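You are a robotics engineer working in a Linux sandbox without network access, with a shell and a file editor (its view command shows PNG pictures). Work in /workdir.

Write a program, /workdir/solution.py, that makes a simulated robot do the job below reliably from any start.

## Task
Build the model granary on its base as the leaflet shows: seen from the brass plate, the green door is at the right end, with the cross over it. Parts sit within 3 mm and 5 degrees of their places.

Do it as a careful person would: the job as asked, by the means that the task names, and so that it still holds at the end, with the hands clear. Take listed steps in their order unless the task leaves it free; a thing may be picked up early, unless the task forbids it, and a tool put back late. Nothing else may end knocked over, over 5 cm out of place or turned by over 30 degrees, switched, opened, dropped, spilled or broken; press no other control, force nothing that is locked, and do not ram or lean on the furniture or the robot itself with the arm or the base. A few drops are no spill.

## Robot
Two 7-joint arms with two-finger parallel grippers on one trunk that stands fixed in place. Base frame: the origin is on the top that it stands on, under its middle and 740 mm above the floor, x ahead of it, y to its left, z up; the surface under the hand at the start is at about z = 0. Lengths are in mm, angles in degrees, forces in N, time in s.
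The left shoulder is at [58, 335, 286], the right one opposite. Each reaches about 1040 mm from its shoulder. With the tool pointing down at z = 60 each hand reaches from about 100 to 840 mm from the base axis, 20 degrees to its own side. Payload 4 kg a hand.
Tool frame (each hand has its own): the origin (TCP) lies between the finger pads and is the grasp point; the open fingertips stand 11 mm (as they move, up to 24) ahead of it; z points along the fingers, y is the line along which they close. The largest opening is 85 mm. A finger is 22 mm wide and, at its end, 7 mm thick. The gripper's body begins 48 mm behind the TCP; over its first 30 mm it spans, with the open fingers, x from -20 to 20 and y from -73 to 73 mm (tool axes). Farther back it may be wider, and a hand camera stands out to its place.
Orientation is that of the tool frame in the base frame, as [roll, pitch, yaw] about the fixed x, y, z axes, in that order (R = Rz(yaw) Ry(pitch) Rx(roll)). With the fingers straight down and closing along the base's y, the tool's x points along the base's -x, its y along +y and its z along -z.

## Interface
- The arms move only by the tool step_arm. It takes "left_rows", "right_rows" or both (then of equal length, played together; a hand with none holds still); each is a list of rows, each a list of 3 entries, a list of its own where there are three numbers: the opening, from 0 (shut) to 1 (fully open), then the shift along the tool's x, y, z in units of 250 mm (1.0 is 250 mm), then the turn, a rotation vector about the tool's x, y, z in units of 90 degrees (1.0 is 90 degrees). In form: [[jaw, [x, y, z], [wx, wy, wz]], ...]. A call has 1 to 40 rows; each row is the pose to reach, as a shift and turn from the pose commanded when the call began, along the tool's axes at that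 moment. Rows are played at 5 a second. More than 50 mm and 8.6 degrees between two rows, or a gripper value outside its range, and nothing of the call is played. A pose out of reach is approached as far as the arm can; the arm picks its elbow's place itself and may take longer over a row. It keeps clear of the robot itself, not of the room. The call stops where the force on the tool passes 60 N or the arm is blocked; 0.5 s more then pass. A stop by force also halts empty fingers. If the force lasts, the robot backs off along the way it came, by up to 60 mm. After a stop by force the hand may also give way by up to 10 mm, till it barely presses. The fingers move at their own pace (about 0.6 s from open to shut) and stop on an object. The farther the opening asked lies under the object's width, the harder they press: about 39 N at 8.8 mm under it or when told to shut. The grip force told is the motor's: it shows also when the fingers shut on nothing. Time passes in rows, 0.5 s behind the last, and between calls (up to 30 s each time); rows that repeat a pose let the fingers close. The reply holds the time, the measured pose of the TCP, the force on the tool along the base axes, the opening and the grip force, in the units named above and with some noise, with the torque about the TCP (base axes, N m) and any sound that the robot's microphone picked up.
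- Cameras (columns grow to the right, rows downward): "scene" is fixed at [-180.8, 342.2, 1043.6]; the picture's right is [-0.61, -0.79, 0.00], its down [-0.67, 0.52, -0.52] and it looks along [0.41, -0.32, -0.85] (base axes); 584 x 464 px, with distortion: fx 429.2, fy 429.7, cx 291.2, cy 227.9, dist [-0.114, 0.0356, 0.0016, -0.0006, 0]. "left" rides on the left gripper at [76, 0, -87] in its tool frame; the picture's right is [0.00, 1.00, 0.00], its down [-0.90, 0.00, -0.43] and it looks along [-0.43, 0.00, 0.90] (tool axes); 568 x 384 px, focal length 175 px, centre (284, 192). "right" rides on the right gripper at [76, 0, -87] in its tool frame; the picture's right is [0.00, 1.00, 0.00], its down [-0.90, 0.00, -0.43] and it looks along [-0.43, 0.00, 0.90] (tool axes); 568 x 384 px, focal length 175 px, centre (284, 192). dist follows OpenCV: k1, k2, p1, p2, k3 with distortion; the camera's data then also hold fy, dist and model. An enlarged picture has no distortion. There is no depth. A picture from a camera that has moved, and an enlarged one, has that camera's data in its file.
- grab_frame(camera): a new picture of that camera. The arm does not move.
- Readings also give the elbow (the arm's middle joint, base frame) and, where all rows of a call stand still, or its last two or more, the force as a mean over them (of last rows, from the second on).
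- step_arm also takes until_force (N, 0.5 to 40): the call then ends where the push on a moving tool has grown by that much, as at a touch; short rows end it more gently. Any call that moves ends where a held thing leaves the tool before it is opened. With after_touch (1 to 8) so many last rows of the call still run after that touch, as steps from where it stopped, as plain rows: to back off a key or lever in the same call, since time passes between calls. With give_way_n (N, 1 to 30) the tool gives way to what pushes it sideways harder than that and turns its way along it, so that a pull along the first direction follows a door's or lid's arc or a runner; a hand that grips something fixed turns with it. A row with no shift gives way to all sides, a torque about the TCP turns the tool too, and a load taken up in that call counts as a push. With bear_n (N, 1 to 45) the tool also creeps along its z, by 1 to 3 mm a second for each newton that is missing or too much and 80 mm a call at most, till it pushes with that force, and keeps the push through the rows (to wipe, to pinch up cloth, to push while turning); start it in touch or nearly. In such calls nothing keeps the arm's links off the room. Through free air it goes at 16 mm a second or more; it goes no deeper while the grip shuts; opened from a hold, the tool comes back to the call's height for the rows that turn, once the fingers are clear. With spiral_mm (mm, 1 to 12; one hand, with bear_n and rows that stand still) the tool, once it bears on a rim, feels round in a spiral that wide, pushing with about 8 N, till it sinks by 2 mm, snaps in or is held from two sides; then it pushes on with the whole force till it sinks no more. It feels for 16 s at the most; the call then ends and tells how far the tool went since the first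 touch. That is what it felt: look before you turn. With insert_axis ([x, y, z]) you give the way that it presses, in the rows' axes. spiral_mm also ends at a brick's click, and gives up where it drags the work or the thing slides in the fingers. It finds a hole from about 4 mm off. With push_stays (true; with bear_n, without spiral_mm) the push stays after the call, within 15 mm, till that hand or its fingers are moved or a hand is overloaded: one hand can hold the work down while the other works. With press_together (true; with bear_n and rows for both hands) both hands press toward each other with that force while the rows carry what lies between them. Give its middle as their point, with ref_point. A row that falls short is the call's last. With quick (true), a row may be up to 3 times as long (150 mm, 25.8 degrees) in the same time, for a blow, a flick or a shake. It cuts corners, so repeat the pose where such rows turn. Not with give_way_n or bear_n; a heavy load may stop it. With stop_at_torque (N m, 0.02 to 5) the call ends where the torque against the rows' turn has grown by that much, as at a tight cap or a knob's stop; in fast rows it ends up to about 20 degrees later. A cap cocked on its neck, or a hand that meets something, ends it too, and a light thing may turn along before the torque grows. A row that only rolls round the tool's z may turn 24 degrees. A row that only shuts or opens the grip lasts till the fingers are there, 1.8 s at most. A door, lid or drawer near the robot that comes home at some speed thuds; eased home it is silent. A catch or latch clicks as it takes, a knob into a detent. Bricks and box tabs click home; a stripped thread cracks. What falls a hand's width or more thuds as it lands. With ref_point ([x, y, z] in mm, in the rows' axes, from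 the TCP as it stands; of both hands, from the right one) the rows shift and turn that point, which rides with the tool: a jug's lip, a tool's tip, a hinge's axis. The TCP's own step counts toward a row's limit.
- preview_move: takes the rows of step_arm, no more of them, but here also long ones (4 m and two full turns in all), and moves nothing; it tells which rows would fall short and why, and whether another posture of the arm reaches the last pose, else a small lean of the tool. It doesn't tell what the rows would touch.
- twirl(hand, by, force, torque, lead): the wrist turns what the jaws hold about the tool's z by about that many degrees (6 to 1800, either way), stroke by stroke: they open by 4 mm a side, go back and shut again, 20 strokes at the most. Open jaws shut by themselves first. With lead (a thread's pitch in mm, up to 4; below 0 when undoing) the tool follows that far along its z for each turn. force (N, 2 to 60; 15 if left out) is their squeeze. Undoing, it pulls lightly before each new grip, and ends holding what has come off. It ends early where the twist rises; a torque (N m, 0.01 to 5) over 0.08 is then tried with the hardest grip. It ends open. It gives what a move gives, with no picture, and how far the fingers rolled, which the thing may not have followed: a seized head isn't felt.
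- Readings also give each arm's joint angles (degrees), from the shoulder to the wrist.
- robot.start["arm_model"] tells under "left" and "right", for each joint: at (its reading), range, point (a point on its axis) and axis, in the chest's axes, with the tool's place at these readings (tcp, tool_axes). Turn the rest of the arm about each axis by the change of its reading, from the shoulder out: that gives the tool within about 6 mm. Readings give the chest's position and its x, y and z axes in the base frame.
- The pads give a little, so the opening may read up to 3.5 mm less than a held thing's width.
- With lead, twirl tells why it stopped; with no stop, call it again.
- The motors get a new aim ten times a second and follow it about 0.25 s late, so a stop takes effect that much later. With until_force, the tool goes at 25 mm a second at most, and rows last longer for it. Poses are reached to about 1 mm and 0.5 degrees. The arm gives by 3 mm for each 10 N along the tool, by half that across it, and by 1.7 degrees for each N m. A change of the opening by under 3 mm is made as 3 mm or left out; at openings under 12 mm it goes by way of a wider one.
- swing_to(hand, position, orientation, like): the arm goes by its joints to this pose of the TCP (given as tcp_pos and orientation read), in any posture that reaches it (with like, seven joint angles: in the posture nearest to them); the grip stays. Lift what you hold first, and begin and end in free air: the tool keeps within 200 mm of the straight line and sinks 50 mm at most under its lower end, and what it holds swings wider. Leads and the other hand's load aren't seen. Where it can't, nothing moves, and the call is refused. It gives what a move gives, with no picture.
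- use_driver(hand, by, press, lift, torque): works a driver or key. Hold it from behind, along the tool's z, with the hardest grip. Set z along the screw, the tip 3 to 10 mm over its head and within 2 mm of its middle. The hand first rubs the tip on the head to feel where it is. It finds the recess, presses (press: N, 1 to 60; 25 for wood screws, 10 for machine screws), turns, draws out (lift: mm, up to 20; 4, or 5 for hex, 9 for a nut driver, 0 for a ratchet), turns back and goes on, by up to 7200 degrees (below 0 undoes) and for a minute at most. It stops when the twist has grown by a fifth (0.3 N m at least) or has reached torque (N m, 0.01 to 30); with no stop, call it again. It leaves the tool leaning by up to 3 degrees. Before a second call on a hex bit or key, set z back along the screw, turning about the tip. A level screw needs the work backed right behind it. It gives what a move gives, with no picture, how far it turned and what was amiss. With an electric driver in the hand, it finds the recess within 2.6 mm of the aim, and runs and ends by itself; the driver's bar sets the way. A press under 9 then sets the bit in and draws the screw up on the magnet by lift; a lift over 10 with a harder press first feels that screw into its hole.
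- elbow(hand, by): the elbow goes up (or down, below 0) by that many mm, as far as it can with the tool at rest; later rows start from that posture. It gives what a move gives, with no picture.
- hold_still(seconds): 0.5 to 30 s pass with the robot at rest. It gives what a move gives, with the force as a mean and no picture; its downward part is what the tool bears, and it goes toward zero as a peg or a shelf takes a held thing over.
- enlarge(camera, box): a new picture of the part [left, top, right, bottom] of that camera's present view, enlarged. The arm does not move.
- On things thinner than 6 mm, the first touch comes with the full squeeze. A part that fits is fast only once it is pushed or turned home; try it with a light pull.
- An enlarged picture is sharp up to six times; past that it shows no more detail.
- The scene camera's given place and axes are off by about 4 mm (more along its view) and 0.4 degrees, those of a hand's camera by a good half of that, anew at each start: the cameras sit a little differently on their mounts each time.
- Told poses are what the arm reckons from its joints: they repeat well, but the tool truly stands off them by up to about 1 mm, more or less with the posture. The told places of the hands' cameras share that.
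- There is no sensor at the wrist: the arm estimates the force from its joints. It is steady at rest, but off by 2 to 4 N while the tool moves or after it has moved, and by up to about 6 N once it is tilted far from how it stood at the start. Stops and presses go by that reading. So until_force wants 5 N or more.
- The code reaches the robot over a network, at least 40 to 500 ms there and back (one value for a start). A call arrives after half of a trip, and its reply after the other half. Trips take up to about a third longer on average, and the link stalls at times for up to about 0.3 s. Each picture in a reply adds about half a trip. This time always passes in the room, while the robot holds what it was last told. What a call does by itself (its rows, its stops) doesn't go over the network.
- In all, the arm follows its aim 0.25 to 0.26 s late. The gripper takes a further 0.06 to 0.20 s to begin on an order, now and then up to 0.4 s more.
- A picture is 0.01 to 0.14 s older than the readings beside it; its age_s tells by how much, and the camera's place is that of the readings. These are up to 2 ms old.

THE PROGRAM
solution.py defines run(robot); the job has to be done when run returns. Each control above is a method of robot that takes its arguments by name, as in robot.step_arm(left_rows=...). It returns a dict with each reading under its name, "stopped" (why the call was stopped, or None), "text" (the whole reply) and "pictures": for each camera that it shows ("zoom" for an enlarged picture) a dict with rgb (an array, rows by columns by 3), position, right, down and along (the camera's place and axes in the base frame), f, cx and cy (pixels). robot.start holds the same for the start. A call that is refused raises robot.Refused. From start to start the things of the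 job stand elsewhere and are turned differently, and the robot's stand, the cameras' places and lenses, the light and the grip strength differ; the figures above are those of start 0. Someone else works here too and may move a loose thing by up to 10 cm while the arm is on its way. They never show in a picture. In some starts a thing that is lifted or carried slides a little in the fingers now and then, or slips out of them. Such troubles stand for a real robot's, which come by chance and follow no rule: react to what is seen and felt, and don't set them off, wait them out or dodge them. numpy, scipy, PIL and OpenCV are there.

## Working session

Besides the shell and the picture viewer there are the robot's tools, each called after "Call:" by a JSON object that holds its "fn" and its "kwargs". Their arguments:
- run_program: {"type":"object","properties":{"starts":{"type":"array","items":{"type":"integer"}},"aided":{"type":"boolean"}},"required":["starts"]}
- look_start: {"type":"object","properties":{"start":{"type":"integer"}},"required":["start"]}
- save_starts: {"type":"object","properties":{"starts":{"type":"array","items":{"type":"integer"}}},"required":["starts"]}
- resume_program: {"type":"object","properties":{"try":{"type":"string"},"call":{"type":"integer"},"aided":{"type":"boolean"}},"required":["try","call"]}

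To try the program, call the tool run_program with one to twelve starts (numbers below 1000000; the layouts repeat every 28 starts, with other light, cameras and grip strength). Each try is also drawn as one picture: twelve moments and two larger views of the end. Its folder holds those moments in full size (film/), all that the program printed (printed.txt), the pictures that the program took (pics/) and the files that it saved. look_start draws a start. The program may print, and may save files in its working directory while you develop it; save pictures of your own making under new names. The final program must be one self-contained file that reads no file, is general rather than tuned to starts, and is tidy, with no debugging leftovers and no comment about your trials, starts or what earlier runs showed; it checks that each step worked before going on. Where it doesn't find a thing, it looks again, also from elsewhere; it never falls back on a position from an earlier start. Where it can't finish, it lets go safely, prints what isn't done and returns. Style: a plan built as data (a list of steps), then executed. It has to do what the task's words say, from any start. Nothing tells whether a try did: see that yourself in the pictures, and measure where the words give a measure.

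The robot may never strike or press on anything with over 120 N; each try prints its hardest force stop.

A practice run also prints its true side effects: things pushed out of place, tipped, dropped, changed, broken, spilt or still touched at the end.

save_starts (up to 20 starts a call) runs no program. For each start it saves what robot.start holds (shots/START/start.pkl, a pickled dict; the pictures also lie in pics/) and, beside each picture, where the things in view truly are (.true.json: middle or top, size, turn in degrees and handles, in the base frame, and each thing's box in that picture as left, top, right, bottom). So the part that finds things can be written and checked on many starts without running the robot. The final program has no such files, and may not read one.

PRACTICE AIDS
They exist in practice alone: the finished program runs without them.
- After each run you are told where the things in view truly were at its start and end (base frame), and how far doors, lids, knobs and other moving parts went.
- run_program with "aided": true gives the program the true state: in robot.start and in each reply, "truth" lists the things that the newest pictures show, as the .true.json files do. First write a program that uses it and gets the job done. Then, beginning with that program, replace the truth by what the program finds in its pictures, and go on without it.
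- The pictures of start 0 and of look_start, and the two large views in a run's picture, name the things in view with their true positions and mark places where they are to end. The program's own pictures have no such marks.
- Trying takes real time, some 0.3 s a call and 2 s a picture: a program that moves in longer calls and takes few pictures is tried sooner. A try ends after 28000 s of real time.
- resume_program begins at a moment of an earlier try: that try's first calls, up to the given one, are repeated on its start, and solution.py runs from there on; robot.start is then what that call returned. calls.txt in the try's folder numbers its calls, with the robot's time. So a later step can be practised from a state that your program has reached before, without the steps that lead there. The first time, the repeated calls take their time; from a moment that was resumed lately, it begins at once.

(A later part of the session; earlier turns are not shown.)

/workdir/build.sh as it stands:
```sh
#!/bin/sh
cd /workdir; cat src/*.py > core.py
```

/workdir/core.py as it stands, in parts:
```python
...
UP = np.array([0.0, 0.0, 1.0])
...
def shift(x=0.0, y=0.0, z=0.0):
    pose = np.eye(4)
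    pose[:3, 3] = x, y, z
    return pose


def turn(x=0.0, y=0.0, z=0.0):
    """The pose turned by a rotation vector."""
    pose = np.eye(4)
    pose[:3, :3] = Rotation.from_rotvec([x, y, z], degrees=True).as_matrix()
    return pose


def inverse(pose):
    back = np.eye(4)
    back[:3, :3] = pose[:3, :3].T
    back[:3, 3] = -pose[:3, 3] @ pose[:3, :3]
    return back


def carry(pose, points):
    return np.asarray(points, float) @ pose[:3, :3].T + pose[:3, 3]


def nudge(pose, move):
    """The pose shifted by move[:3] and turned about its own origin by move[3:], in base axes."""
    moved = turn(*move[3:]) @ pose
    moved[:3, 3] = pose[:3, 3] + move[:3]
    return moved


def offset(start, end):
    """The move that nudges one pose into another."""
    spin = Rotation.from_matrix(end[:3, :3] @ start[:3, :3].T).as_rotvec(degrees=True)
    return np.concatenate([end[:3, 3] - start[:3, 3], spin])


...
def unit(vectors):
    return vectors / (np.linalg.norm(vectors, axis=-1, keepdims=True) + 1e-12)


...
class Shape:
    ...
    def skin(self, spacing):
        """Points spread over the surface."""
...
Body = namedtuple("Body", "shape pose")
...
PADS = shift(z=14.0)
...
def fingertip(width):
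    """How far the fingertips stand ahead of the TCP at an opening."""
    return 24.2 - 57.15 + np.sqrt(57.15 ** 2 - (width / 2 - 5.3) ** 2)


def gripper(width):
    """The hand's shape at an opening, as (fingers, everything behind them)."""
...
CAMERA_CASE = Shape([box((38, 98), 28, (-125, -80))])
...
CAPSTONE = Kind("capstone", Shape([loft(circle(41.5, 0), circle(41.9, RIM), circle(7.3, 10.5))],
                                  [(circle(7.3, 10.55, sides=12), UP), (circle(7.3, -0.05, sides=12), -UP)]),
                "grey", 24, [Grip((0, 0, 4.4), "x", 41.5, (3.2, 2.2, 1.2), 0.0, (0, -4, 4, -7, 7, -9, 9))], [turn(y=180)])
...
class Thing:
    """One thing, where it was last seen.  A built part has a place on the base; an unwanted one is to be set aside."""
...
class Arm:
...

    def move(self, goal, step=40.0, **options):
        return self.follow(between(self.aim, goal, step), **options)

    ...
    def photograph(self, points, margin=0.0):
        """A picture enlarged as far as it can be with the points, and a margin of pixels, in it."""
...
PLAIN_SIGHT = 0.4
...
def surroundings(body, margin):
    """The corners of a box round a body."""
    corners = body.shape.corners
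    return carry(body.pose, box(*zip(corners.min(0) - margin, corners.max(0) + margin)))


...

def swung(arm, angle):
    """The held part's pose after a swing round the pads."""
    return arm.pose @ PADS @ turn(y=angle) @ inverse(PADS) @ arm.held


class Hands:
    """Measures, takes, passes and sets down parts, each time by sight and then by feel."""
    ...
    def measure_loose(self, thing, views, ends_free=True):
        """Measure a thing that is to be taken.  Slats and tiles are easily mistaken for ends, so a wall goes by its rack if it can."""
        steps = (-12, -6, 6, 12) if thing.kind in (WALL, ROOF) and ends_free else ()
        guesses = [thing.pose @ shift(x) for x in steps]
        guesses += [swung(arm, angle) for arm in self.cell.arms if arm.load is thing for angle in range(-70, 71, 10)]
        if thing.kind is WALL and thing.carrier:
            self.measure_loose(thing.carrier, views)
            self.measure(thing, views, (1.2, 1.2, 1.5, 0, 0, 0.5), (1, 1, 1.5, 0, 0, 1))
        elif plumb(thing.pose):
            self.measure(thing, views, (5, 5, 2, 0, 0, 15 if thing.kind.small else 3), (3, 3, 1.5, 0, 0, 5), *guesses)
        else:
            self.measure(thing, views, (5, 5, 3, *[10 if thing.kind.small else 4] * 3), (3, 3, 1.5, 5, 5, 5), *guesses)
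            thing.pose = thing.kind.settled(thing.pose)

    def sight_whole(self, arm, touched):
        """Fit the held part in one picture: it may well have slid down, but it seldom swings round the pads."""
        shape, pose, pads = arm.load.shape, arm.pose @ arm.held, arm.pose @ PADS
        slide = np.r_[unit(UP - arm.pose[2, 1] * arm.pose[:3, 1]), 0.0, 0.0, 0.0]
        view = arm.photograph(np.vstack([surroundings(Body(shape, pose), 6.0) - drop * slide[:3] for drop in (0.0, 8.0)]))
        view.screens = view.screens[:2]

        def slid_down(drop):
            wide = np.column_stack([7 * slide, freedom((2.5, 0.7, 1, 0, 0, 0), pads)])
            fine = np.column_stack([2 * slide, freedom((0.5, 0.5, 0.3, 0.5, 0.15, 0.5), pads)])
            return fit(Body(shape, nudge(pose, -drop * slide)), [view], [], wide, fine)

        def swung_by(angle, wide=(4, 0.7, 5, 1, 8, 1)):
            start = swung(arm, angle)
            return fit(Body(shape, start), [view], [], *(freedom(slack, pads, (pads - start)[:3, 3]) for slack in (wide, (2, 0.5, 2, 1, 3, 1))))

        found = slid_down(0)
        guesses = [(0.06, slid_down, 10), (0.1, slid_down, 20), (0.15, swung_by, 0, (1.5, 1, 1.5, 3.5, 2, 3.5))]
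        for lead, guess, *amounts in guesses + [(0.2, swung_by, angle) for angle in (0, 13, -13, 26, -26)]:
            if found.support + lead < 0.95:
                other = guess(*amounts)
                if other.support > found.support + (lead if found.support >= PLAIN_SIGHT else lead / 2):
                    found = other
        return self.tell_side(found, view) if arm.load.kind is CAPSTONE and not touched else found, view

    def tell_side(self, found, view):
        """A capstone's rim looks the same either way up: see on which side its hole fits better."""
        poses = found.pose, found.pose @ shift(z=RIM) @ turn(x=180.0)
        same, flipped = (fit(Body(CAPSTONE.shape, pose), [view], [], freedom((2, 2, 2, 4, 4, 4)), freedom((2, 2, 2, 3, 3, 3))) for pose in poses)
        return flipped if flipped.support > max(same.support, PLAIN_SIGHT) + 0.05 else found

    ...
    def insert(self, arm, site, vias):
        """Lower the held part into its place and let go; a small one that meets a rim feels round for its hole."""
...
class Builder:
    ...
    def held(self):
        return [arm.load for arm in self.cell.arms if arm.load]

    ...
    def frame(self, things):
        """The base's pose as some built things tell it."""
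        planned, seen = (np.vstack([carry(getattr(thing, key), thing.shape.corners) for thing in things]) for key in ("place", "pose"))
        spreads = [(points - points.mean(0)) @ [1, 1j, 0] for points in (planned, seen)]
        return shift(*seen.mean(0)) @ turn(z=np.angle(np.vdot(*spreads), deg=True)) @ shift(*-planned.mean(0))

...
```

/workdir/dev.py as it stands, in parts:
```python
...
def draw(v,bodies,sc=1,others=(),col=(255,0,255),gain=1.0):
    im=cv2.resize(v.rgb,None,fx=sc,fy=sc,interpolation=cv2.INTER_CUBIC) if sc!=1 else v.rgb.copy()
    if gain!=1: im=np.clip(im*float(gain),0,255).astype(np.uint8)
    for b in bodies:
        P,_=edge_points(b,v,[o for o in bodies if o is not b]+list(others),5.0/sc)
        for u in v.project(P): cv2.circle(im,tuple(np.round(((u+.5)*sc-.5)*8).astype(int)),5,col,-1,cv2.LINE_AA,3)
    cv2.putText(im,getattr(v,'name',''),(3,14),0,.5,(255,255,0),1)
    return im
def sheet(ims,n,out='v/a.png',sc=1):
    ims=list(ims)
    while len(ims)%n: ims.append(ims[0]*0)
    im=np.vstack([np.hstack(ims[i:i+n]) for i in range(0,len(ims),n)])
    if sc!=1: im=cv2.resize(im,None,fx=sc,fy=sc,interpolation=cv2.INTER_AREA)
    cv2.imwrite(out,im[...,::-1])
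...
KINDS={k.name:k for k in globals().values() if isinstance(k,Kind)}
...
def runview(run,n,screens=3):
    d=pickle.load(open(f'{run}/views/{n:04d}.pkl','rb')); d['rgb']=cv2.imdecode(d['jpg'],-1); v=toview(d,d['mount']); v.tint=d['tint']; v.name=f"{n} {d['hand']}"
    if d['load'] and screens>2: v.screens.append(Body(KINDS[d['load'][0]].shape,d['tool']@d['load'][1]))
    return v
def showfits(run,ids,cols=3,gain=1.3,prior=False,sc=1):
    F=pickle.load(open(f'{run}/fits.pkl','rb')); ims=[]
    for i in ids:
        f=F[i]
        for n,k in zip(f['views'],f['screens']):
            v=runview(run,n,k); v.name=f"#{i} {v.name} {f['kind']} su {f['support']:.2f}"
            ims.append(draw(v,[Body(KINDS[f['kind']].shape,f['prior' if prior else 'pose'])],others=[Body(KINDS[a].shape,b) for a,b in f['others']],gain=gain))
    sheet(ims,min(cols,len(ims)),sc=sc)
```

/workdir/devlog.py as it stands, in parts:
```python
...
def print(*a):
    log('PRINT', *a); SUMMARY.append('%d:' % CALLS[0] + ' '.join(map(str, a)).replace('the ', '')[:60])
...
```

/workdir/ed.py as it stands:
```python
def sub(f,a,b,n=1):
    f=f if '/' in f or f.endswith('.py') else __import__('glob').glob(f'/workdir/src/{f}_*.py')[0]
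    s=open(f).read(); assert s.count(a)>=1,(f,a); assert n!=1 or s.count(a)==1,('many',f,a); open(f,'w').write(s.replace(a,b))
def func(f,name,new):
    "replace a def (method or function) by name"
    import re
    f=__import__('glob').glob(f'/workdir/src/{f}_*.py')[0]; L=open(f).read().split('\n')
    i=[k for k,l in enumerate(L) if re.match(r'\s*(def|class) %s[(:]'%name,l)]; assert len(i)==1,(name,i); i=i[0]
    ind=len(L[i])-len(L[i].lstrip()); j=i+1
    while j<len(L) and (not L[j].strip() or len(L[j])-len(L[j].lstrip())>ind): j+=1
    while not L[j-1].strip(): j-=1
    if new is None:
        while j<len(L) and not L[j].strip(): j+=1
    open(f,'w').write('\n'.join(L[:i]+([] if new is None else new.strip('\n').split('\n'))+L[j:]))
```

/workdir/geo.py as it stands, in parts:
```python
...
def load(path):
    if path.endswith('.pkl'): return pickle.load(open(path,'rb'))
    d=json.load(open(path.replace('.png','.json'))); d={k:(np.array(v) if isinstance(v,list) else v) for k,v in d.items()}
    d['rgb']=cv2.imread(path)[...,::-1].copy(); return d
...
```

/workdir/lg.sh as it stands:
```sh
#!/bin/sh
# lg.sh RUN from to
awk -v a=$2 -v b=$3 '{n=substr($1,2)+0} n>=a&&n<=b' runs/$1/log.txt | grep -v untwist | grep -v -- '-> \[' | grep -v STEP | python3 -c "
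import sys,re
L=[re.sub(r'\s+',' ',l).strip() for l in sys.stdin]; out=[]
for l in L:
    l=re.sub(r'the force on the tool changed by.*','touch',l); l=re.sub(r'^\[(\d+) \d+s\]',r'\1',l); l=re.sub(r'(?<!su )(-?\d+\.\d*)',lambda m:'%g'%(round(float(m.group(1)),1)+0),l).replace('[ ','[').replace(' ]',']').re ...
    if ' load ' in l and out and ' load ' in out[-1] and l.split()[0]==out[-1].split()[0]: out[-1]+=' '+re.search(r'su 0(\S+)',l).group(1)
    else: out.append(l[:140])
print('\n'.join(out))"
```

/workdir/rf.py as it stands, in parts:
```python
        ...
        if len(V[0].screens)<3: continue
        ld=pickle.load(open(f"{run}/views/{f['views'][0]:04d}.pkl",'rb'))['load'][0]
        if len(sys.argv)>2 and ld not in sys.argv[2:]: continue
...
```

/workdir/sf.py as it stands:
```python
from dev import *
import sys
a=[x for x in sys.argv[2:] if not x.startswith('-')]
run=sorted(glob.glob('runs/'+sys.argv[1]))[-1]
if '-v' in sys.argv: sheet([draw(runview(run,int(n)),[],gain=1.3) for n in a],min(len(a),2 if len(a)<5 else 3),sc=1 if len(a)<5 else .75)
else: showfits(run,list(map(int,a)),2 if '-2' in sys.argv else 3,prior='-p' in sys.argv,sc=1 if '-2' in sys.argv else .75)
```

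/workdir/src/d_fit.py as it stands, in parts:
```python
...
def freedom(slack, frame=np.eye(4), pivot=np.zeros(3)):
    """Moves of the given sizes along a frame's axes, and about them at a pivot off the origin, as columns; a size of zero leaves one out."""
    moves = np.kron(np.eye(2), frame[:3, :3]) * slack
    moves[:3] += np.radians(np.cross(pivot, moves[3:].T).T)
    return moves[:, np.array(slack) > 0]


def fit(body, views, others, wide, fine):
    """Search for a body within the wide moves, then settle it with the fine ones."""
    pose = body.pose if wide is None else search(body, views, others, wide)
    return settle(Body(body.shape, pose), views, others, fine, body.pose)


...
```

```bash
cd /workdir && export OMP_NUM_THREADS=1 && ./lg.sh 050_start97 560 643 | grep -v "measure door" | cut -c1-170; echo; ./lg.sh 050_start95 705 960 | grep -v "measure plain" | cut -c1-170; ls runs/050_start97/views | sed -n '/06[0-6]/p' | tr '\n' ' '; python3 sf.py 050_start97 $(ls runs/050_start97/views | sed -n '/06[1-6]/p' | sed 's/.pkl//' | head -4) 788 811 -v
```

```text
561 fit#328 load floor [-0.4 0 -0.2 0.1 0 0] su 0.78 n 199 .76 .13 .78
565 FORCED DROP
566 step_arm STOP the held thing left the tool []
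566 SLIP floor at [411.1 -324.9 160.6] width 14.4
566 PRINT floor: the floor slipped out of the fingers
568 search floor [411.1 -324.9 160.6]
585 found floor [357.8 -330.7 22.9] up [-0.2 -0.1 1] lost []
585 pick floor [357.8 -330.7 22.9] right cost 0.1 tilt 7 width 47 rise 0 exit [0 0 1]
593 fit#332 measure floor [0.2 0.3 -0.6 0.1 -0.5 -0.1] su 0.87 n 634
595 home_in err [0.3 -0.1 0.3 -0.2 0.2 0]
596 descend short 0 err [0.3 0.1 0.2 -0.3 -0.2 0] F [-1 -0.4 1.7]
597 jaw 37 -> 48.8 31N F [-0.6 0 3.1]
600 fit#333 load floor [-0.6 0.3 -0.2 0.2 0 -0.1] su 0.79 n 274 .79 .34 .80
607 fit#337 measure base [-0.2 -0.4 0.4 0 0 -0.1] su 0.62 n 200
608 fit#338 load floor [-0.2 0 -0.2 0.1 0 0] su 0.78 n 275 .78 .34 .79
609 home_in err [-0.2 0.2 0 -0.2 -0.2 0.1]
610 descend short 0 err [0.2 0.2 0.6 0.1 -0.1 0.1] F [0.2 0.6 0.5]
616 fit#342 measure floor [-0.1 0 0 -0.1 0.2 0.1] su 0.85 n 655
616 fit#343 measure floor [0.1 0.3 0.3 0 0.2 0.2] su 0.85 n 655
616 placed floor off [0.1 0.3 0 0 0 0.2] in base [-0.3 0.2 79]
616 pick door gable [459.4 -318.7 25.7] right cost 4 tilt 0 width 40 rise 0 exit [0 0 1]
625 home_in err [-0.3 -0.2 0.7 0 -0.2 -0.1]
626 descend short 0 err [0 0.1 0.2 0 -0.2 -0.1] F [-0.1 1.5 1.3]
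627 jaw 30 -> 40 28N F [-0.1 1.4 1.1]
630 fit#345 load door gable [0 0 0.3 0 0 0] su 0.49 n 104 .47 .02 .51 .50 .62 .37 .46 .40
630 hand_over door gable right [384.7 46.2 250] [-0.6 0.8 0] [-0.1 0 -1]
634 pick door gable [375.7 61.6 263.2] left cost 2.6 tilt 3 width 16 rise 0 exit [0.1 0 1]
643 PRINT door gable: the door gable is not where it was

705 jaw 6 -> 16 31N F [-3.1 0.9 0.6]
708 fit#352 load plain gable [0.1 -0.2 -0.6 0.1 0 -0.1] su 0.69 n 182 .50 .30 .70 .70 .49 .53 .40 .42
711 FORCED DROP
712 step_arm STOP the held thing left the tool []
712 SLIP plain gable at [366.7 -331.9 208] width 6.7
712 PRINT plain gable: the plain gable slipped out of the fingers
714 search plain gable [366.7 -331.9 208]
730 found plain gable [424.3 -358.9 9.2] up [-0.9 -0.2 0.4] lost []
730 pick plain gable [424.3 -358.9 9.2] right cost 5.7 tilt 12 width 40 rise 0 exit [0 0 1]
742 home_in err [0.5 -0.2 0.1 -0.1 0.1 -0.2]
743 descend short 0 err [0 -0.8 0 -0.1 0.2 -0.2] F [0.5 -0.2 0.6]
744 jaw 30 -> 40 34N F [0.2 0.1 1.2]
747 fit#362 load plain gable [-0.5 -0.4 9.8 -0.1 0 -0.1] su 0.47 n 97 .57 .06 .59 .59 .67 .59 .40 .80
747 hand_over plain gable right [279.2 104 178.3] [-0.6 0.7 -0.4] [-0.5 0 -0.9]
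752 pick plain gable [277 123.4 190.5] left cost 1.2 tilt 30 width 16 rise 0 exit [0.5 0 0.9]
759 PRINT plain gable: the plain gable is not where it was
761 hand_over plain gable right [279.2 104 178.3] [-0.6 0.7 -0.4] [-0.5 0 -0.9]
765 pick plain gable [277 123.4 190.5] left cost 1.2 tilt 30 width 16 rise 0 exit [0.5 0 0.9]
772 PRINT plain gable: the plain gable is not where it was
774 set_down plain gable [238.8 140.8 8] up [1 0 0] cost 1.8 tilt 40
786 step_arm STOP stopped in row 2 (right hand): the force on the tool passed its limit at 81 N (the readings are from after the []
810 fit#403 load plain gable [-0.1 -0.1 0.1 0 0 0] su 0.12 n 69 .08 .07 .30 .30 .33 .42 .32 .38
811 descend short 0 err [-0.3 -0.4 1 0 0.2 -0.2] F [0.9 1.3 -0.6]
812 descend short 0 err [0.1 0.3 1.7 0.1 0.2 -0.3] F [2.3 1.1 0.8]
814 pick plain gable [238.8 140.8 8] left cost 4.3 tilt 10 width 40 rise 0 exit [0 0 1]
836 PRINT plain gable: the plain gable is not where it was
838 search plain gable [238.8 140.8 8]
857 found plain gable [218 141.2 8] up [-1 0 0] lost []
857 pick plain gable [218 141.2 8] left cost 4.1 tilt 10 width 40 rise 0 exit [0 0 1]
876 home_in err [0.4 -0.3 1.1 -0.1 -0.3 -0.1]
877 descend short 0 err [0.3 -0.1 0.3 -0.1 -0.2 -0.1] F [-0.7 -0.2 2.5]
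878 jaw 30 -> 40 34N F [-0.6 0.2 2.1]
881 fit#414 load plain gable [0 0.3 -1.3 -0.1 0 -0.1] su 0.59 n 143 .58 .20 .59 .58 .45 .36 .43 .44
881 hand_over plain gable left [560.5 47.5 283.9] [0.5 -0.9 0] [0.4 0.4 -0.8]
886 pick plain gable [564.7 23.4 293.3] right cost 0 tilt 36 width 16 rise 0 exit [-0.4 -0.4 0.8]
917 PRINT plain gable: the plain gable has turned in the fingers
917 hand_over plain gable left [293.8 12.2 327.3] [-0.3 -0.9 -0.2] [-0.5 0.8 -0.1]
929 pick plain gable [295.6 -13 320.5] right cost 0.2 tilt 83 width 16 rise 0 exit [0.5 -0.8 0.1]
949 home_in err [0.4 0.1 0.1 -0.1 -0.1 -0.1]
950 descend short 0 err [0.3 0.1 0.1 -0.1 -0.1 -0.1] F [1.3 2.1 -0.4]
951 jaw 6 -> 16 31N F [1.3 2 -0.4]
954 fit#455 load plain gable [0 0 -0.1 0 0 -0.1] su 0.55 n 184 .52 .28 .57 .57 .44 .42 .34 .31
0061.pkl 0062.pkl 0065.pkl 0066.pkl 0600.pkl 0604.pkl 0607.pkl 0608.pkl 0613.pkl 0616.pkl 0621.pkl 0624.pkl 0630.pkl 0640.pkl 0643.pkl 0657.pkl 0660.pkl 
```

View /workdir/v/a.png

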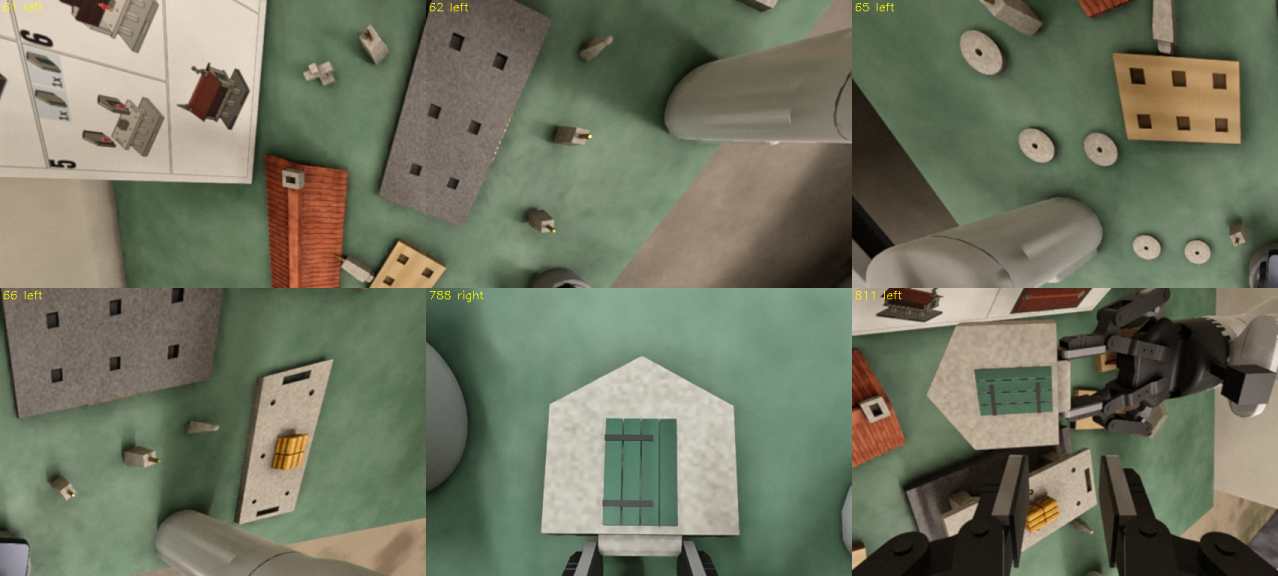

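```bash
cd /workdir && cat src/i_plan.py
```

```text
# ---------------------------------------------------------------- choosing arm and grasp

# A pose for a thing, and how far it must rise to be free there.
Site = namedtuple("Site", "pose rise")

# One arm's grasp of a thing at a site: the tool's pose, and the direction in which the hand comes and goes.
Hold = namedtuple("Hold", "cost arm grasp site tool exit", defaults=[None] * 3)

# A carry in one grasp.  It ends at a site, or in the air with the other hand's hold.
Leg = namedtuple("Leg", "cost pick put taker", defaults=[None])

IN_HAND = None
HOVER, BERTH = 22.0, 36.0
HARDEST = 60.0
SLIDE_SHIFT, SLIDE_TURN = 38.0, 24.0


def engagement(body, tool, width, exit_):
    """How far the fingers must go in a direction to be clear of a body."""
    return (carry(body.pose, body.shape.corners) @ exit_).max() - (carry(tool, gripper(width)[0].corners) @ exit_).min()


def closing_hand(tool, width):
    """The room that a hand takes up while it closes on something."""
    return [Body(shape, tool) for shape in (*gripper(width + GAP), gripper(width)[0])]


def hands_clear(tools, widths):
    """Whether two hands keep clear of each other."""
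    hands = [closing_hand(tool, width) + [Body(CAMERA_CASE, tool)] for tool, width in zip(tools, widths)]
    return all(clearance(carry(pose, shape.skin(12.0 if shape.radius > 100 else 4.0)), other, 9.0) >= 9.0
               for one, other in (hands, hands[::-1]) for shape, pose in one)


@functools.cache
def air_poses():
    """Poses of all sorts in the room between the arms."""
    dice = np.random.default_rng(0)
    poses = np.tile(np.eye(4), (1500, 1, 1))
    poses[:, :3, :3] = Rotation.from_quat(dice.normal(size=(1500, 4))).as_matrix()
    poses[:, :3, 3] = dice.uniform((280, -130, 150), (620, 130, 340), (1500, 3))
    return poses


class Planner:
    """Finds the easiest way to bring one thing to a site, among the other things but those gone and with some bodies added."""

    def __init__(self, cell, thing, gone=(), added=()):
        self.cell, self.thing, self.kind = cell, thing, thing.kind
        self.obstacles = {arm: cell.obstacles(arm, thing, *cell.riders(thing), *gone, added=added) for arm in cell.arms}
        self.bodies = cell.bodies(thing, *cell.riders(thing), *gone) + list(added)
        self.known = {}

    def start(self):
        """The site where the thing is now."""
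        if any(arm.load is self.thing for arm in self.cell.arms):
            return IN_HAND
        skin = carry(self.thing.pose, self.kind.shape.skin(3.0))
        sideways = 5.0 * turn(z=bearing(self.thing.pose[:, 0]))[:3, :2].T

        def free(rise):
            return all(any(clearance(skin + rise * UP + sign * way, self.bodies, 0.0) > -1.5 for sign in (1, -1)) for way in (0.0, *sideways))

        rise = next(filter(free, range(0, 80, 2)), 80)
        return Site(self.thing.pose, rise + 2.0 * (rise > 0))

    def footprints(self):
        cloud = np.vstack([obstacles.cloud for obstacles in self.obstacles.values()])
        return cKDTree(cloud[cloud[:, 2] < 130.0, :2])

    def elbow_room(self, points):
        """How far the points are, seen from above, from anything that stands on the table and from the arms' bounds."""
        return np.minimum(self.footprints.query(points[:, :2])[0], (self.cell.bounds - points[:, :2] @ self.cell.outward.T).min(1))

    def strains(self, arm, grasps, site, lowest_tip=0.9):
        """Tool poses for each grasp and each alike turn of the thing at a site, and how awkward they are."""
        tools = site.pose @ self.kind.symmetries @ np.array([grasp.tool for grasp in grasps])[:, None]
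        tips = np.array([(own[:, 2, :3] @ gripper(grasp.width)[0].corners.T).min(1) for own, grasp in zip(tools, grasps)])
        clear = (tips + tools[..., 2, 3] > lowest_tip) & (tools[..., 2, 2] < 0.3)
        flat = tools[clear]
        strains = np.full(clear.shape, np.inf)
        strains[clear] = arm.strain(flat, shift(z=site.rise + HOVER) @ flat) + (np.arccos(np.clip(-flat[:, 2, 2], -1, 1)) / 0.74) ** 2
        return tools, strains

    def tightness(self, arm, tool, width, way):
        """How closely the hand passes other things along a way to a pose: 0 is clear, infinite is blocked."""
        key = (arm, tool.round(2).tobytes(), width, way.round(1).tobytes())
            least = 7.0
            for share in (0.0, 0.2, 0.6, 1.0):
                pose = shift(*share * way) @ tool
                if least >= 1.5:
                    least = self.cell.room(arm, pose, closing_hand(pose, width), self.obstacles[arm], least)
            self.known[key] = ((7.0 - least) / 2.5) ** 2 if least >= 1.5 else np.inf

    def hold(self, arm, grasp, site, tools, strains, limit=HARDEST):
        """The best hold that one grasp leaves at a site; the hand comes from above, or else along its fingers."""
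        best = None
        for k in np.argsort(strains):
            exits = [(UP, 0.0), (-tools[k, :3, 2], 3.0)] if site.rise == 0.0 and -0.98 < tools[k, 2, 2] < -0.3 else [(UP, 0.0)]
            for exit_, extra in exits:
                if strains[k] + extra < limit:
                    length = max(site.rise, engagement(Body(self.kind.shape, site.pose), tools[k], grasp.width, exit_)) + HOVER
                    cost = strains[k] + extra + self.tightness(arm, tools[k], grasp.width, length * exit_)
                    if cost < limit:
                        best, limit = Hold(cost, arm, grasp, site, tools[k], exit_), cost
        return best

    def holds(self, site):
        """Holds of the thing at a site, or in free air if that has no pose: the easiest first, and no two much alike."""
        if site is IN_HAND:
            return [Hold(0.0, arm, arm.grasp._replace(tool=inverse(arm.held))) for arm in self.cell.arms if arm.load]
        grasps, found = self.kind.grasps, []
        costs = np.array([grasp.cost for grasp in grasps])
        traits = np.array([grasp.tool[:3] * [2.0, 0.0, 2.0, 0.07] for grasp in grasps])
        for arm in self.cell.arms:
            tools, strains = (None, np.zeros((len(grasps), 1))) if site.pose is None else self.strains(arm, grasps, site)
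            bounds = costs + strains.min(1)
            while bounds.min() < HARDEST:
                k = bounds.argmin()
                hold = Hold(0.0, arm, grasps[k]) if tools is None else self.hold(arm, grasps[k], site, tools[k], strains[k])
                bounds[k] = np.inf
                if hold:
                    found.append(hold._replace(cost=hold.cost + costs[k]))
                    bounds[np.linalg.norm(traits - traits[k], axis=(1, 2)) < 0.9] = np.inf
        return sorted(found, key=lambda hold: hold.cost)

    def leg(self, start, end, limit=HARDEST):
        """The easiest carry from one site to another in a single grasp, if there is one under the limit."""
        if start is IN_HAND:
            pick, = self.holds(IN_HAND)
            (tools,), (strains,) = self.strains(pick.arm, [pick.grasp], end, lowest_tip=-3.0)
            put = self.hold(pick.arm, pick.grasp, end, tools, strains, limit)
            return put and Leg(put.cost, pick, put)
        grasps, options, best = self.kind.grasps, [], None
        for arm in self.cell.arms:
            (picks, pick_strains), (puts, put_strains) = (self.strains(arm, grasps, site) for site in (start, end))
            for k, grasp in enumerate(grasps):
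                bound = grasp.cost + pick_strains[k].min() + put_strains[k].min()
                options.append((bound, arm, grasp, (picks[k], pick_strains[k]), (puts[k], put_strains[k])))
        for bound, arm, grasp, picking, putting in sorted(options, key=lambda option: option[0]):
            if bound >= limit:
                break
            pick = self.hold(arm, grasp, start, *picking, limit - grasp.cost - putting[1].min())
            put = pick and self.hold(arm, grasp, end, *putting, limit - grasp.cost - pick.cost)
            if put:
                limit = grasp.cost + pick.cost + put.cost
                best = Leg(limit, pick, put)
        return best

    def effort(self, site):
        """How hard it is to take hold of the thing at a site."""
        leg = self.leg(site, site)
        return leg.cost / 2 if leg else np.inf

    def free_sites(self, near, rest):
        """Places on open table where the thing can rest in a given way, the nearest to a point first."""
        outline = carry(rest, self.kind.shape.skin(12.0))
        middle = (outline.min(0) + outline.max(0)) / 2 * [1, 1, 0]
        points = self.cell.spots(25.0)
        points = points[self.elbow_room(points) > np.ptp(outline[:, :2], axis=0).min() / 2 + BERTH]
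        points = points[np.argsort(np.linalg.norm(points - near, axis=1))]
        yaws = np.arange(0.0, 360.0 / self.kind.turns, 30.0) if abs(rest[2, 2]) > 0.99 else np.arange(0.0, 360.0, 45.0)
        taken = {yaw: [] for yaw in yaws}
        for point, yaw in itertools.product(points, yaws):
            if all(np.linalg.norm(point - other) > 70.0 for other in taken[yaw]):
                move = shift(*point) @ turn(z=yaw) @ shift(*-middle)
                if self.cell.on_table(carry(move, outline), BERTH).all() and self.elbow_room(carry(move, outline)).min() > BERTH:
                    taken[yaw].append(point)
                    yield Site(move @ rest, 0.0)

    def aside(self):
        """An easy carry to the open table, where the thing stands upright if it can."""
        if not self.holds(self.start):
            return None
        for limit, rest in itertools.product((2.5, 10.0, HARDEST), self.kind.rests):
            for site in itertools.islice(self.free_sites(self.thing.pose[:3, 3], rest), 80):
                leg = self.leg(self.start, site, limit)
                if leg:
                    return leg
        return None

    def by_table(self, end, limit):
        """The first leg of the easiest way under the limit that sets the thing down and goes on in a new grasp."""
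        near, best = (self.thing.pose[:3, 3] + end.pose[:3, 3]) / 2, None
        for rest in self.kind.rests[:1] if self.thing.pose[2, 2] > 0.9 else self.kind.rests[::-1]:
            limit -= self.kind.regrasp if best and rest[2, 2] > 0.9 else 0.0
            for count, site in enumerate(self.free_sites(near, rest)):
                if count >= (200 if limit == HARDEST and self.kind.small else 60):
                    break
                onward = limit > 0.0 and self.leg(end, site, limit)
                first = onward and self.leg(self.start, site, limit - onward.cost)
                if first:
                    best, limit = first, first.cost + onward.cost - 0.5
        return best

    def by_standing(self, end):
        """The first leg of a way on which the thing is laid down anew, and then stood up."""
        sites = itertools.islice(self.free_sites(self.thing.pose[:3, 3], self.kind.rests[0]), 0, 100, 25)
        return next(filter(None, (self.by_table(site, HARDEST) for site in sites if self.leg(end, site))), None)

    def meeting(self, giver, taker):
        """The leg that brings the thing in one hold to where the other hand can take it in another, if there is one."""
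        holds, poses = (giver, taker), air_poses() @ shift(*-self.kind.shape.centre)
        for symmetry in self.kind.symmetries if giver.arm is not taker.arm else ():
            tools = giver.grasp.tool, symmetry @ taker.grasp.tool
            if not hands_clear(tools, [hold.grasp.width for hold in holds]):
                continue
            costs = np.maximum(90.0 - self.elbow_room(air_poses()[:, :3, 3]), 0.0) / 40.0 + air_poses()[:, 2, 3] / 200.0
            lever = np.cross(tools[0][:3, 1], self.kind.shape.centre - (tools[0] @ PADS)[:3, 3])
            costs += np.minimum(abs(poses[:, 2, :3] @ lever) / 15.0, 3.0)
            for hold, tool in zip(holds, tools):
                inward = -hold.arm.side * (poses @ tool @ shift(z=-WRIST))[:, 1, 3]
                costs += hold.arm.strain(poses @ tool, poses @ tool @ shift(z=-80.0)) + (np.maximum(inward + 120.0, 0.0) / 70.0) ** 2
            for k in np.argsort(costs)[:min(30, (costs < 15.0).sum())]:
                put, take = (hold._replace(site=Site(poses[k], 0.0), tool=poses[k] @ tool, exit=-(poses[k] @ tool)[:3, 2])
                             for hold, tool in zip(holds, tools))
                if all(self.in_the_open(hold, Body(self.kind.shape, poses[k])) for hold in (put, take)):
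                    return Leg(costs[k], giver, put, take)
        return None

    def in_the_open(self, hold, body):
        return all(self.cell.room(hold.arm, pose, closing_hand(pose, hold.grasp.width) + [body], self.obstacles[hold.arm], 35.0) >= 35.0
                   for pose in (hold.tool, shift(*80.0 * hold.exit - 30.0 * UP) @ hold.tool))

    def by_hand(self, end):
        """The first leg of a way on which the thing passes from hand to hand, once or else twice."""
        firsts, lasts = self.holds(self.start)[:16], self.holds(end)[:24]
        for first, last in sorted(itertools.product(firsts, lasts), key=lambda pair: pair[0].cost + pair[1].cost):
            leg = self.meeting(first, last)
            if leg:
                return leg
        for middle in self.holds(Site(None, 0.0)) if lasts else ():
            leg = next(filter(None, (self.meeting(first, middle) for first in firsts)), None)
            if leg and any(self.meeting(middle, last) for last in lasts):
                return leg
        return None

    def way(self, end):
        """The first leg of the easiest way to a site: straight there, or by a change of grasp."""
        straight = self.leg(self.start, end)
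        if not (straight or self.holds(self.start)):
            return None
        limit = straight.cost - self.kind.regrasp if straight else HARDEST
        return self.by_table(end, limit) or straight or self.by_hand(end) or self.by_standing(end)

    def open_ways(self):
        """Free shifts of the thing toward open table where it can be taken: the best of each heading, the most useful first."""
        skin, ways = carry(self.thing.pose, self.kind.shape.skin(5.0)) + 2.0 * UP, []
        gap = clearance(skin, self.bodies, 0.0)

        def free(way):
            return clearance(skin + way, self.bodies, 0.0) > gap - 1.5 and self.cell.on_table(skin + way).all()

        def gain(way):
            before, after = (self.elbow_room(points).clip(0, 100) for points in (skin, skin + way))
            pose = self.kind.fallen(self.thing.pose) if after.min() > 8.0 else self.thing.pose
            in_reach = np.isfinite(self.effort(Site(shift(*way) @ pose, 0.0)))
            return 100.0 * in_reach + (after - before).mean() + after.min() - before.min() - 0.25 * np.linalg.norm(way)

        neighbour = min(self.bodies, key=lambda body: clearance(skin, [body], 200.0))
        for heading in bearing(neighbour.pose[:, 0]) + np.arange(0, 360, 15):
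            reached = list(itertools.takewhile(free, (carry(turn(z=heading), [far, 0.0, 0.0]) for far in range(10, 260, 10))))
            ways.append(max(((gain(way), way) for way in reached[::-4]), key=lambda pair: pair[0], default=(0.0, None)))
        return [way for merit, way in sorted(ways, key=lambda pair: -pair[0]) if merit > 2.0]

    def push(self):
        """A way to set the shut fingers behind a lying thing, as low as they go, and push it toward open table."""
        skin, middle = (carry(self.thing.pose, points) for points in (self.kind.shape.skin(3.0), self.kind.shape.centre))
        shade, fingers = np.vstack([skin - drop * UP for drop in (0.0, 10.0, 20.0)]), gripper(0.0)[0]
        ways = self.open_ways() if np.ptp(skin[:, 2]) < min(65.0, np.ptp(skin[:, :2], axis=0).max()) else ()
        for way, height, tilt in itertools.product(ways, max(skin[:, 2].min(), 0.0) + np.array([2.0, 5.0, 9.0, 14.0]), (0, 15, 30, 40)):
            legs = []
            for yaw, side, aside in itertools.product(range(0, 360, 90), {tilt, -tilt}, (0.0, 5.0, -5.0, 9.0, -9.0)):
                tool = shift(*middle[:2]) @ turn(z=bearing(way)) @ shift(y=aside) @ turn(z=yaw) @ DOWN @ turn(y=side) @ shift(z=-fingertip(0.0))
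                tool = shift(z=height - lowest(Body(fingers, tool))) @ tool
                line = [shift(*-back * unit(way)) @ tool for back in np.arange(0.0, self.kind.shape.radius + 50.0, 3.0)]
                line = list(itertools.takewhile(lambda pose: clearance(shade, [Body(fingers, pose)], 7.0) < 7.0, line))
                for arm in self.cell.arms if line and clearance(skin, [Body(fingers, pose) for pose in line], 0.0) < -2.5 else ():
                    cost = abs(aside) / 5.0 + arm.strain(line[-1][None], line[:1])[0]
                    if cost < 12.0:
                        cost += sum(self.tightness(arm, line[-1], 0.0, one) for one in (2 * HOVER * UP, way))
                        legs.append(Leg(cost, *(Hold(cost, arm, None, None, pose) for pose in (line[-1], shift(*way) @ line[-1]))))
            if any(leg.cost < 12.0 for leg in legs):
                return min(legs, key=lambda leg: leg.cost)
        return None

    def slide(self, pose):
        """The easiest way to slide the thing over the table to a pose, if nothing is in its way."""
        start, end, skin, best = Site(self.thing.pose, 0.0), Site(pose, 0.0), self.kind.loaded_skin(5.0), None
        gaps = [clearance(carry(one, skin), self.bodies, 8.0) for one in [start.pose] + between(start.pose, pose, 10.0)]
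        if min(gaps) < gaps[0] - 1.0 or not self.cell.on_table(carry(pose, skin)).all():
            return None
        for arm in self.cell.arms:
            (picks, pick_strains), (puts, put_strains) = (self.strains(arm, self.kind.grasps, site) for site in (start, end))
            for k, side in np.argwhere(np.isfinite(pick_strains + put_strains)):
                grasp = self.kind.grasps[k]
                limit = (best.cost if best else HARDEST) - grasp.cost
                pick = self.hold(arm, grasp, start, picks[k, [side]], pick_strains[k, [side]], limit)
                put = pick and self.hold(arm, grasp, end, puts[k, [side]], put_strains[k, [side]], limit - pick.cost)
                if put:
                    best = Leg(grasp.cost + pick.cost + put.cost, pick, put)
        return best

    def shunt(self, ahead):
        """A short slide of a rack, well within what leaves it in its place, that makes its parts easiest to take with some bodies added."""
        rack, riders = self.thing, self.cell.riders(self.thing)
        planner = Planner(self.cell, riders[0], [rack, *riders], ahead)
        costs = np.array([grasp.cost for grasp in planner.kind.grasps])

        def sites(pose):
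            return [Site(pose @ inverse(rack.pose) @ rider.pose, 12.0) for rider in riders]

        def promise(pose):
            return sum(min((costs + planner.strains(arm, planner.kind.grasps, site)[1].min(1)).min() for arm in self.cell.arms) for site in sites(pose))

        moves = itertools.product((0.5, 1.0), range(0, 360, 30), (-1.0, -0.5, 0.0, 0.5, 1.0))
        poses = [nudge(rack.pose, np.array([*carry(turn(z=heading), [far * SLIDE_SHIFT, 0, 0]), 0, 0, spin * SLIDE_TURN])) for far, heading, spin in moves]
        best, least = None, sum(map(planner.effort, sites(rack.pose))) - 8.0
        for hope, pose in sorted(((promise(pose), pose) for pose in poses if least > 0.0), key=lambda pair: pair[0]):
            leg = hope < least and self.slide(pose)
            effort = sum(map(planner.effort, sites(pose))) + leg.cost / 10 if leg else np.inf
            if effort < least:
                best, least = leg, effort - 0.3
        return best
```

```bash
cd /workdir && export OMP_NUM_THREADS=1 && tar czf bak/050.tgz src && cat > /tmp/e.py <<'EOF'
import sys; sys.path.insert(0,'/workdir')
from ed import *
func('k','swung',None)
sub('f','''    def move(self, goal, step=40.0, **options):''','''    def pinch(self):
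        """The middle of where the pads touch the held part, as a pose in the tool's frame."""
        points, tip = carry(self.held, self.load.shape.skin(3.0)), fingertip(self.width)
        touching = (np.abs(np.abs(points - (tip - 18.75) * UP) - [0.0, self.width / 2, 0.0]) < [11.5, 2.5, 19.25]).all(1)
        return shift(*points[touching].mean(0)) if touching.any() else PADS

    def swung(self, angle):
        """The held part's pose after a swing round the pinch."""
        return self.pose @ self.pinch() @ turn(y=angle) @ inverse(self.pinch()) @ self.held

    def overhung(self):
        """Whether a part is held so far off its middle that its weight may swing it."""
        return bool(self.load) and np.hypot(*carry(inverse(self.pinch()) @ self.held, self.load.shape.centre)[::2]) > 40.0

    def move(self, goal, step=40.0, **options):''')
sub('k','swung(arm, angle) for arm in self.cell.arms if arm.load is thing for angle in range(-70, 71, 10)','arm.swung(angle) for arm in self.cell.arms if arm.load is thing for angle in range(-120, 121, 10)')
sub('k','swung(arm, angle)','arm.swung(angle)',0)
func('k','sight_whole','''    def sight_whole(self, arm, touched):
        """Fit the held part in one picture: it may well have slid down, but it seldom swings round the pads unless it is overhung."""
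        shape, pose, pads = arm.load.shape, arm.pose @ arm.held, arm.pose @ PADS
        slide = np.r_[unit(UP - arm.pose[2, 1] * arm.pose[:3, 1]), 0.0, 0.0, 0.0]
        swings, odds = (range(-130, 131, 13), 0.1) if arm.overhung() else (range(-26, 27, 13), 0.2)
        likely = [pose, nudge(pose, -8.0 * slide), *(map(arm.swung, swings) if arm.overhung() else ())]
        view = arm.photograph(np.vstack([surroundings(Body(shape, one), 6.0) for one in likely]))
        view.screens = view.screens[:2]

        def slid_down(drop):
            wide = np.column_stack([7 * slide, freedom((2.5, 0.7, 1, 0, 0, 0), pads)])
            fine = np.column_stack([2 * slide, freedom((0.5, 0.5, 0.3, 0.5, 0.15, 0.5), pads)])
            return fit(Body(shape, nudge(pose, -drop * slide)), [view], [], wide, fine)

        def swung_by(angle, wide=(4, 0.7, 5, 1, 8, 1)):
            start = arm.swung(angle)
            return fit(Body(shape, start), [view], [], *(freedom(slack, pads, (pads - start)[:3, 3]) for slack in (wide, (2, 0.5, 2, 1, 3, 1))))

        def best_swing():
            return max(map(swung_by, swings), key=lambda one: one.support)

        found = slid_down(0)
        for lead, guess, *amounts in (0.06, slid_down, 10), (0.1, slid_down, 20), (0.15, swung_by, 0, (1.5, 1, 1.5, 3.5, 2, 3.5)), (odds, best_swing):
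            if found.support + lead < 0.95:
                other = guess(*amounts)
                if other.support > found.support + (lead if found.support >= PLAIN_SIGHT else lead / 2):
                    found = other
        return self.tell_side(found, view) if arm.load.kind is CAPSTONE and not touched else found, view
''')
EOF
python3 /tmp/e.py && sh build.sh && cat > t103.py <<'EOF'
"which recorded holds count as overhung"
from dev import *
import collections
class A(Arm):
    def __init__(s): pass
C=collections.defaultdict(list)
for run in sorted(glob.glob('runs/0*')):
    if not (int(run[5:8]) in (41,47,48,50) and os.path.exists(run+'/fits.pkl')): continue
    F=pickle.load(open(run+'/fits.pkl','rb')); seen=set()
    for f in F:
        if f['who'] in('slid_down','fitted') and f['views'][0] not in seen:
            seen.add(f['views'][0]); d=pickle.load(open(f"{run}/views/{f['views'][0]:04d}.pkl",'rb'))
            a=A(); a.load=Thing(KINDS[d['load'][0]],None); a.held=d['load'][1]; a.width=d['width']
            C[d['load'][0],int(round(d['width']/4)*4)].append((np.hypot(*carry(inverse(a.pinch()) @ a.held, a.load.shape.centre)[::2]),*a.pinch()[:3,3],run[5:]+':%d'%f['views'][0]))
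for k,L in sorted(C.items()):
    o=np.array([l[:4] for l in L]); print(k,len(L),np.percentile(o[:,0],[0,50,90,100]).round(),(o[:,0]>40).sum(),'pinch',o[:,1:].mean(0).round(),o[:,1:].std(0).round(),[l[4].replace('_start','_') for l in L] if 'gable' in k[0] and k[1]==40 else '')
EOF
python3 t103.py
```

```text
('capstone', 40) 530 [0. 1. 2. 3.] 0 pinch [ 1.  0. 18.] [2. 2. 1.] 
('capstone', 44) 165 [0. 1. 1. 2.] 0 pinch [ 1. -0. 18.] [2. 2. 1.] 
('cross', 8) 51 [12. 14. 15. 16.] 0 pinch [-0. -0. 10.] [0. 0. 1.] 
('cross', 16) 2 [18. 18. 19. 19.] 0 pinch [-3. -1. 18.] [1. 1. 0.] 
('cross', 32) 11 [13. 14. 14. 14.] 0 pinch [ 2.  1. 19.] [5. 1. 0.] 
('cross', 36) 6 [14. 14. 15. 15.] 0 pinch [-4. -1. 18.] [3. 1. 3.] 
('door gable', 16) 81 [31. 34. 34. 41.] 1 pinch [-0. -0.  6.] [1. 0. 1.] 
('door gable', 40) 10 [48. 48. 49. 49.] 10 pinch [ 2. -0. 17.] [5. 1. 1.] ['047_91:704', '048_85:826', '048_87:964', '048_88:927', '048_88:1700', '048_93:801', '050_97:630', '050_97:782', '050_97:788', '050_99:705']
('floor', 28) 74 [ 7.  8. 10. 11.] 0 pinch [ 0. -1. 13.] [0. 1. 1.] 
('floor', 48) 13 [ 9. 11. 12. 12.] 0 pinch [ 0.  1. 10.] [1. 2. 1.] 
('pillar', 20) 509 [ 1.  5.  6. 10.] 0 pinch [ 0.  0. 11.] [1. 1. 2.] 
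('pillar', 24) 6 [14. 14. 15. 15.] 0 pinch [-0.  0. 15.] [0. 0. 0.] 
('pinnacle', 12) 8 [1. 2. 3. 5.] 0 pinch [ 0. -0. 15.] [1. 1. 1.] 
('pinnacle', 16) 77 [ 1.  5. 10. 13.] 0 pinch [ 0.  0. 17.] [2. 1. 1.] 
('plain gable', 16) 68 [34. 34. 34. 35.] 0 pinch [-0. -0.  6.] [1. 0. 0.] 
('plain gable', 40) 9 [48. 48. 50. 52.] 9 pinch [-5. -1. 17.] [5. 3. 2.] ['047_87:1032', '047_87:1259', '048_85:967', '048_87:1057', '048_88:1764', '050_100:828', '050_95:747', '050_95:810', '050_95:881']
('roof', 4) 1 [52. 52. 52. 52.] 1 pinch [-1.  0. 12.] [0. 0. 0.] 
('roof', 12) 30 [18. 18. 19. 19.] 0 pinch [ 0. -0. 18.] [0. 1. 0.] 
('roof', 16) 67 [17. 18. 18. 23.] 0 pinch [ 0. -0. 18.] [0. 1. 1.] 
('wall', 4) 76 [20. 22. 22. 25.] 0 pinch [ 0.  0. 11.] [1. 1. 1.] 
('wall', 8) 140 [15. 22. 22. 27.] 0 pinch [ 1. -0. 11.] [0. 0. 2.] 
('wall', 64) 7 [44. 82. 85. 85.] 7 pinch [ 0. -2. 14.] [2. 4. 1.] 
```

```bash
cd /workdir && export OMP_NUM_THREADS=1 && sed -i 's/centre)\[::2\]) > 40.0/centre)[::2]) > 43.0/' src/f_arm.py && sh build.sh && cat > t104.py <<'EOF'
from dev import *
import time
class A(Arm):
    def __init__(s): pass
    def photograph(s,*a,**k): return runview(s.run,s.n)
def mk(run,n):
    d=pickle.load(open(f"{run}/views/{n:04d}.pkl",'rb'))
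    a=A(); a.load=Thing(KINDS[d['load'][0]],None); a.held=d['load'][1]; a.width=d['width']; a.pose=d['tool']; a.run,a.n=run,n; a.name=d['hand']; return a
ims=[]
for c in '047_91:704 048_85:826 048_87:964 048_88:927 048_88:1700 048_93:801 050_97:630 050_97:782 050_97:788 050_99:705 047_87:1032 047_87:1259 048_85:967 048_87:1057 048_88:1764 050_100:828 050_95:747 050_95:810 050_95:881'.split():
    r,n=c.split(':'); run='runs/'+r.replace('_','_start'); a=mk(run,int(n)); t=time.time()
    f,v=Hands(None).sight_whole(a,False); o=offset(a.held,inverse(a.pose)@f.pose); a.held=inverse(a.pose)@f.pose
    F=pickle.load(open(run+'/fits.pkl','rb')); nx=next((g for g in F if g['views'][0]>int(n) and g['kind']==a.load.kind.name),None); more=''
    if nx and nx['who']=='measure' and nx['prior'][2,3]>120:
        V=[runview(run,k,s) for k,s in zip(nx['views'],nx['screens'])]; d=pickle.load(open(f"{run}/views/{nx['views'][0]:04d}.pkl",'rb'))
        a.pose=d['arms'][a.name=='right'][0]; O=[Body(s,a.pose) for s in (*gripper(a.width),CAMERA_CASE)]
        R=[(fit(Body(a.load.shape,a.swung(g)),V,O,freedom((5,5,3,4,4,4)),freedom((3,3,1.5,5,5,5))).support,g) for g in range(-120,121,10)]
        com=carry(a.pose@a.held,a.load.shape.centre)-(a.pose@a.pinch())[:3,3]
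        more='taker: %s com z %.0f axis z %.2f'%(['%.2f@%d'%x for x in sorted(R)[::-1][:3]],com[2],a.pose[2,1])
    print(c,'swing %.0f su %.2f n %d %.1fs'%(o[4],f.support,f.count,time.time()-t),'gable z in tool',a.held[:3,2].round(1),more)
    v.name=c; ims.append(draw(v,[Body(a.load.shape,f.pose)]))
sheet(ims,5,sc=.55)
EOF
python3 t104.py
```

```text
047_91:704 swing 0 su 0.54 n 333 2.0s gable z in tool [ 0. -0.  1.] taker: ['0.70@0', '0.37@-10', '0.36@10'] com z -9 axis z 0.97
048_85:826 swing -0 su 0.55 n 388 2.1s gable z in tool [-0.  0.  1.] taker: ['0.63@0', '0.32@10', '0.31@-10'] com z -10 axis z 0.98
048_87:964 swing -0 su 0.54 n 341 0.9s gable z in tool [-0. -0.  1.] 
048_88:927 swing 0 su 0.62 n 227 0.7s gable z in tool [ 1.   0.  -0.2] 
048_88:1700 swing -0 su 0.79 n 324 1.9s gable z in tool [1. 0. 0.] taker: ['0.62@10', '0.62@0', '0.31@20'] com z 35 axis z 0.65
048_93:801 swing -0 su 0.80 n 231 1.8s gable z in tool [1. 0. 0.] taker: ['0.65@-10', '0.64@0', '0.32@90'] com z 16 axis z -0.84
050_97:630 swing -109 su 0.91 n 48 1.6s gable z in tool [ 0.3 -0.  -0.9] taker: ['0.34@-20', '0.33@-10', '0.33@10'] com z -8 axis z 0.05
050_97:782 swing -17 su 0.75 n 209 0.6s gable z in tool [1.  0.  0.3] 
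050_97:788 swing -20 su 0.81 n 254 2.1s gable z in tool [0.8 0.  0.6] taker: ['0.70@-70', '0.70@-80', '0.70@-90'] com z 37 axis z 0.20
050_99:705 swing -42 su 0.71 n 112 1.8s gable z in tool [-0.7  0.  -0.7] taker: ['0.67@50', '0.67@40', '0.35@-60'] com z 32 axis z -0.68
047_87:1032 swing -43 su 0.80 n 106 1.9s gable z in tool [-0.7 -0.  -0.7] taker: ['0.62@50', '0.62@40', '0.43@-60'] com z 45 axis z -0.19
047_87:1259 swing -32 su 0.84 n 89 0.5s gable z in tool [-0.7 -0.  -0.7] 
048_85:967 swing -0 su 0.86 n 154 1.2s gable z in tool [ 1. -0.  0.] taker: ['0.67@-10', '0.67@-20', '0.39@100'] com z 44 axis z -0.21
048_87:1057 swing -41 su 0.50 n 112 1.6s gable z in tool [-0.8  0.  -0.7] taker: ['0.66@40', '0.66@50', '0.33@-60'] com z 47 axis z -0.08
048_88:1764 swing -42 su 0.72 n 112 1.7s gable z in tool [-0.7  0.  -0.7] taker: ['0.60@50', '0.60@40', '0.30@60'] com z 46 axis z 0.10
050_100:828 swing -0 su 0.58 n 274 2.0s gable z in tool [-0.  0.  1.] taker: ['0.65@0', '0.31@10', '0.26@-10'] com z -10 axis z -0.98
050_95:747 swing -64 su 0.84 n 47 1.7s gable z in tool [-0.3 -0.  -1. ] taker: ['0.37@120', '0.29@110', '0.28@-60'] com z 30 axis z 0.45
050_95:810 swing 118 su 0.88 n 19 0.5s gable z in tool [-0.2 -0.   1. ] 
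050_95:881 swing -83 su 0.82 n 66 1.7s gable z in tool [-0.3 -0.  -1. ] taker: ['0.36@120', '0.33@100', '0.32@110'] com z 18 axis z 0.56
```

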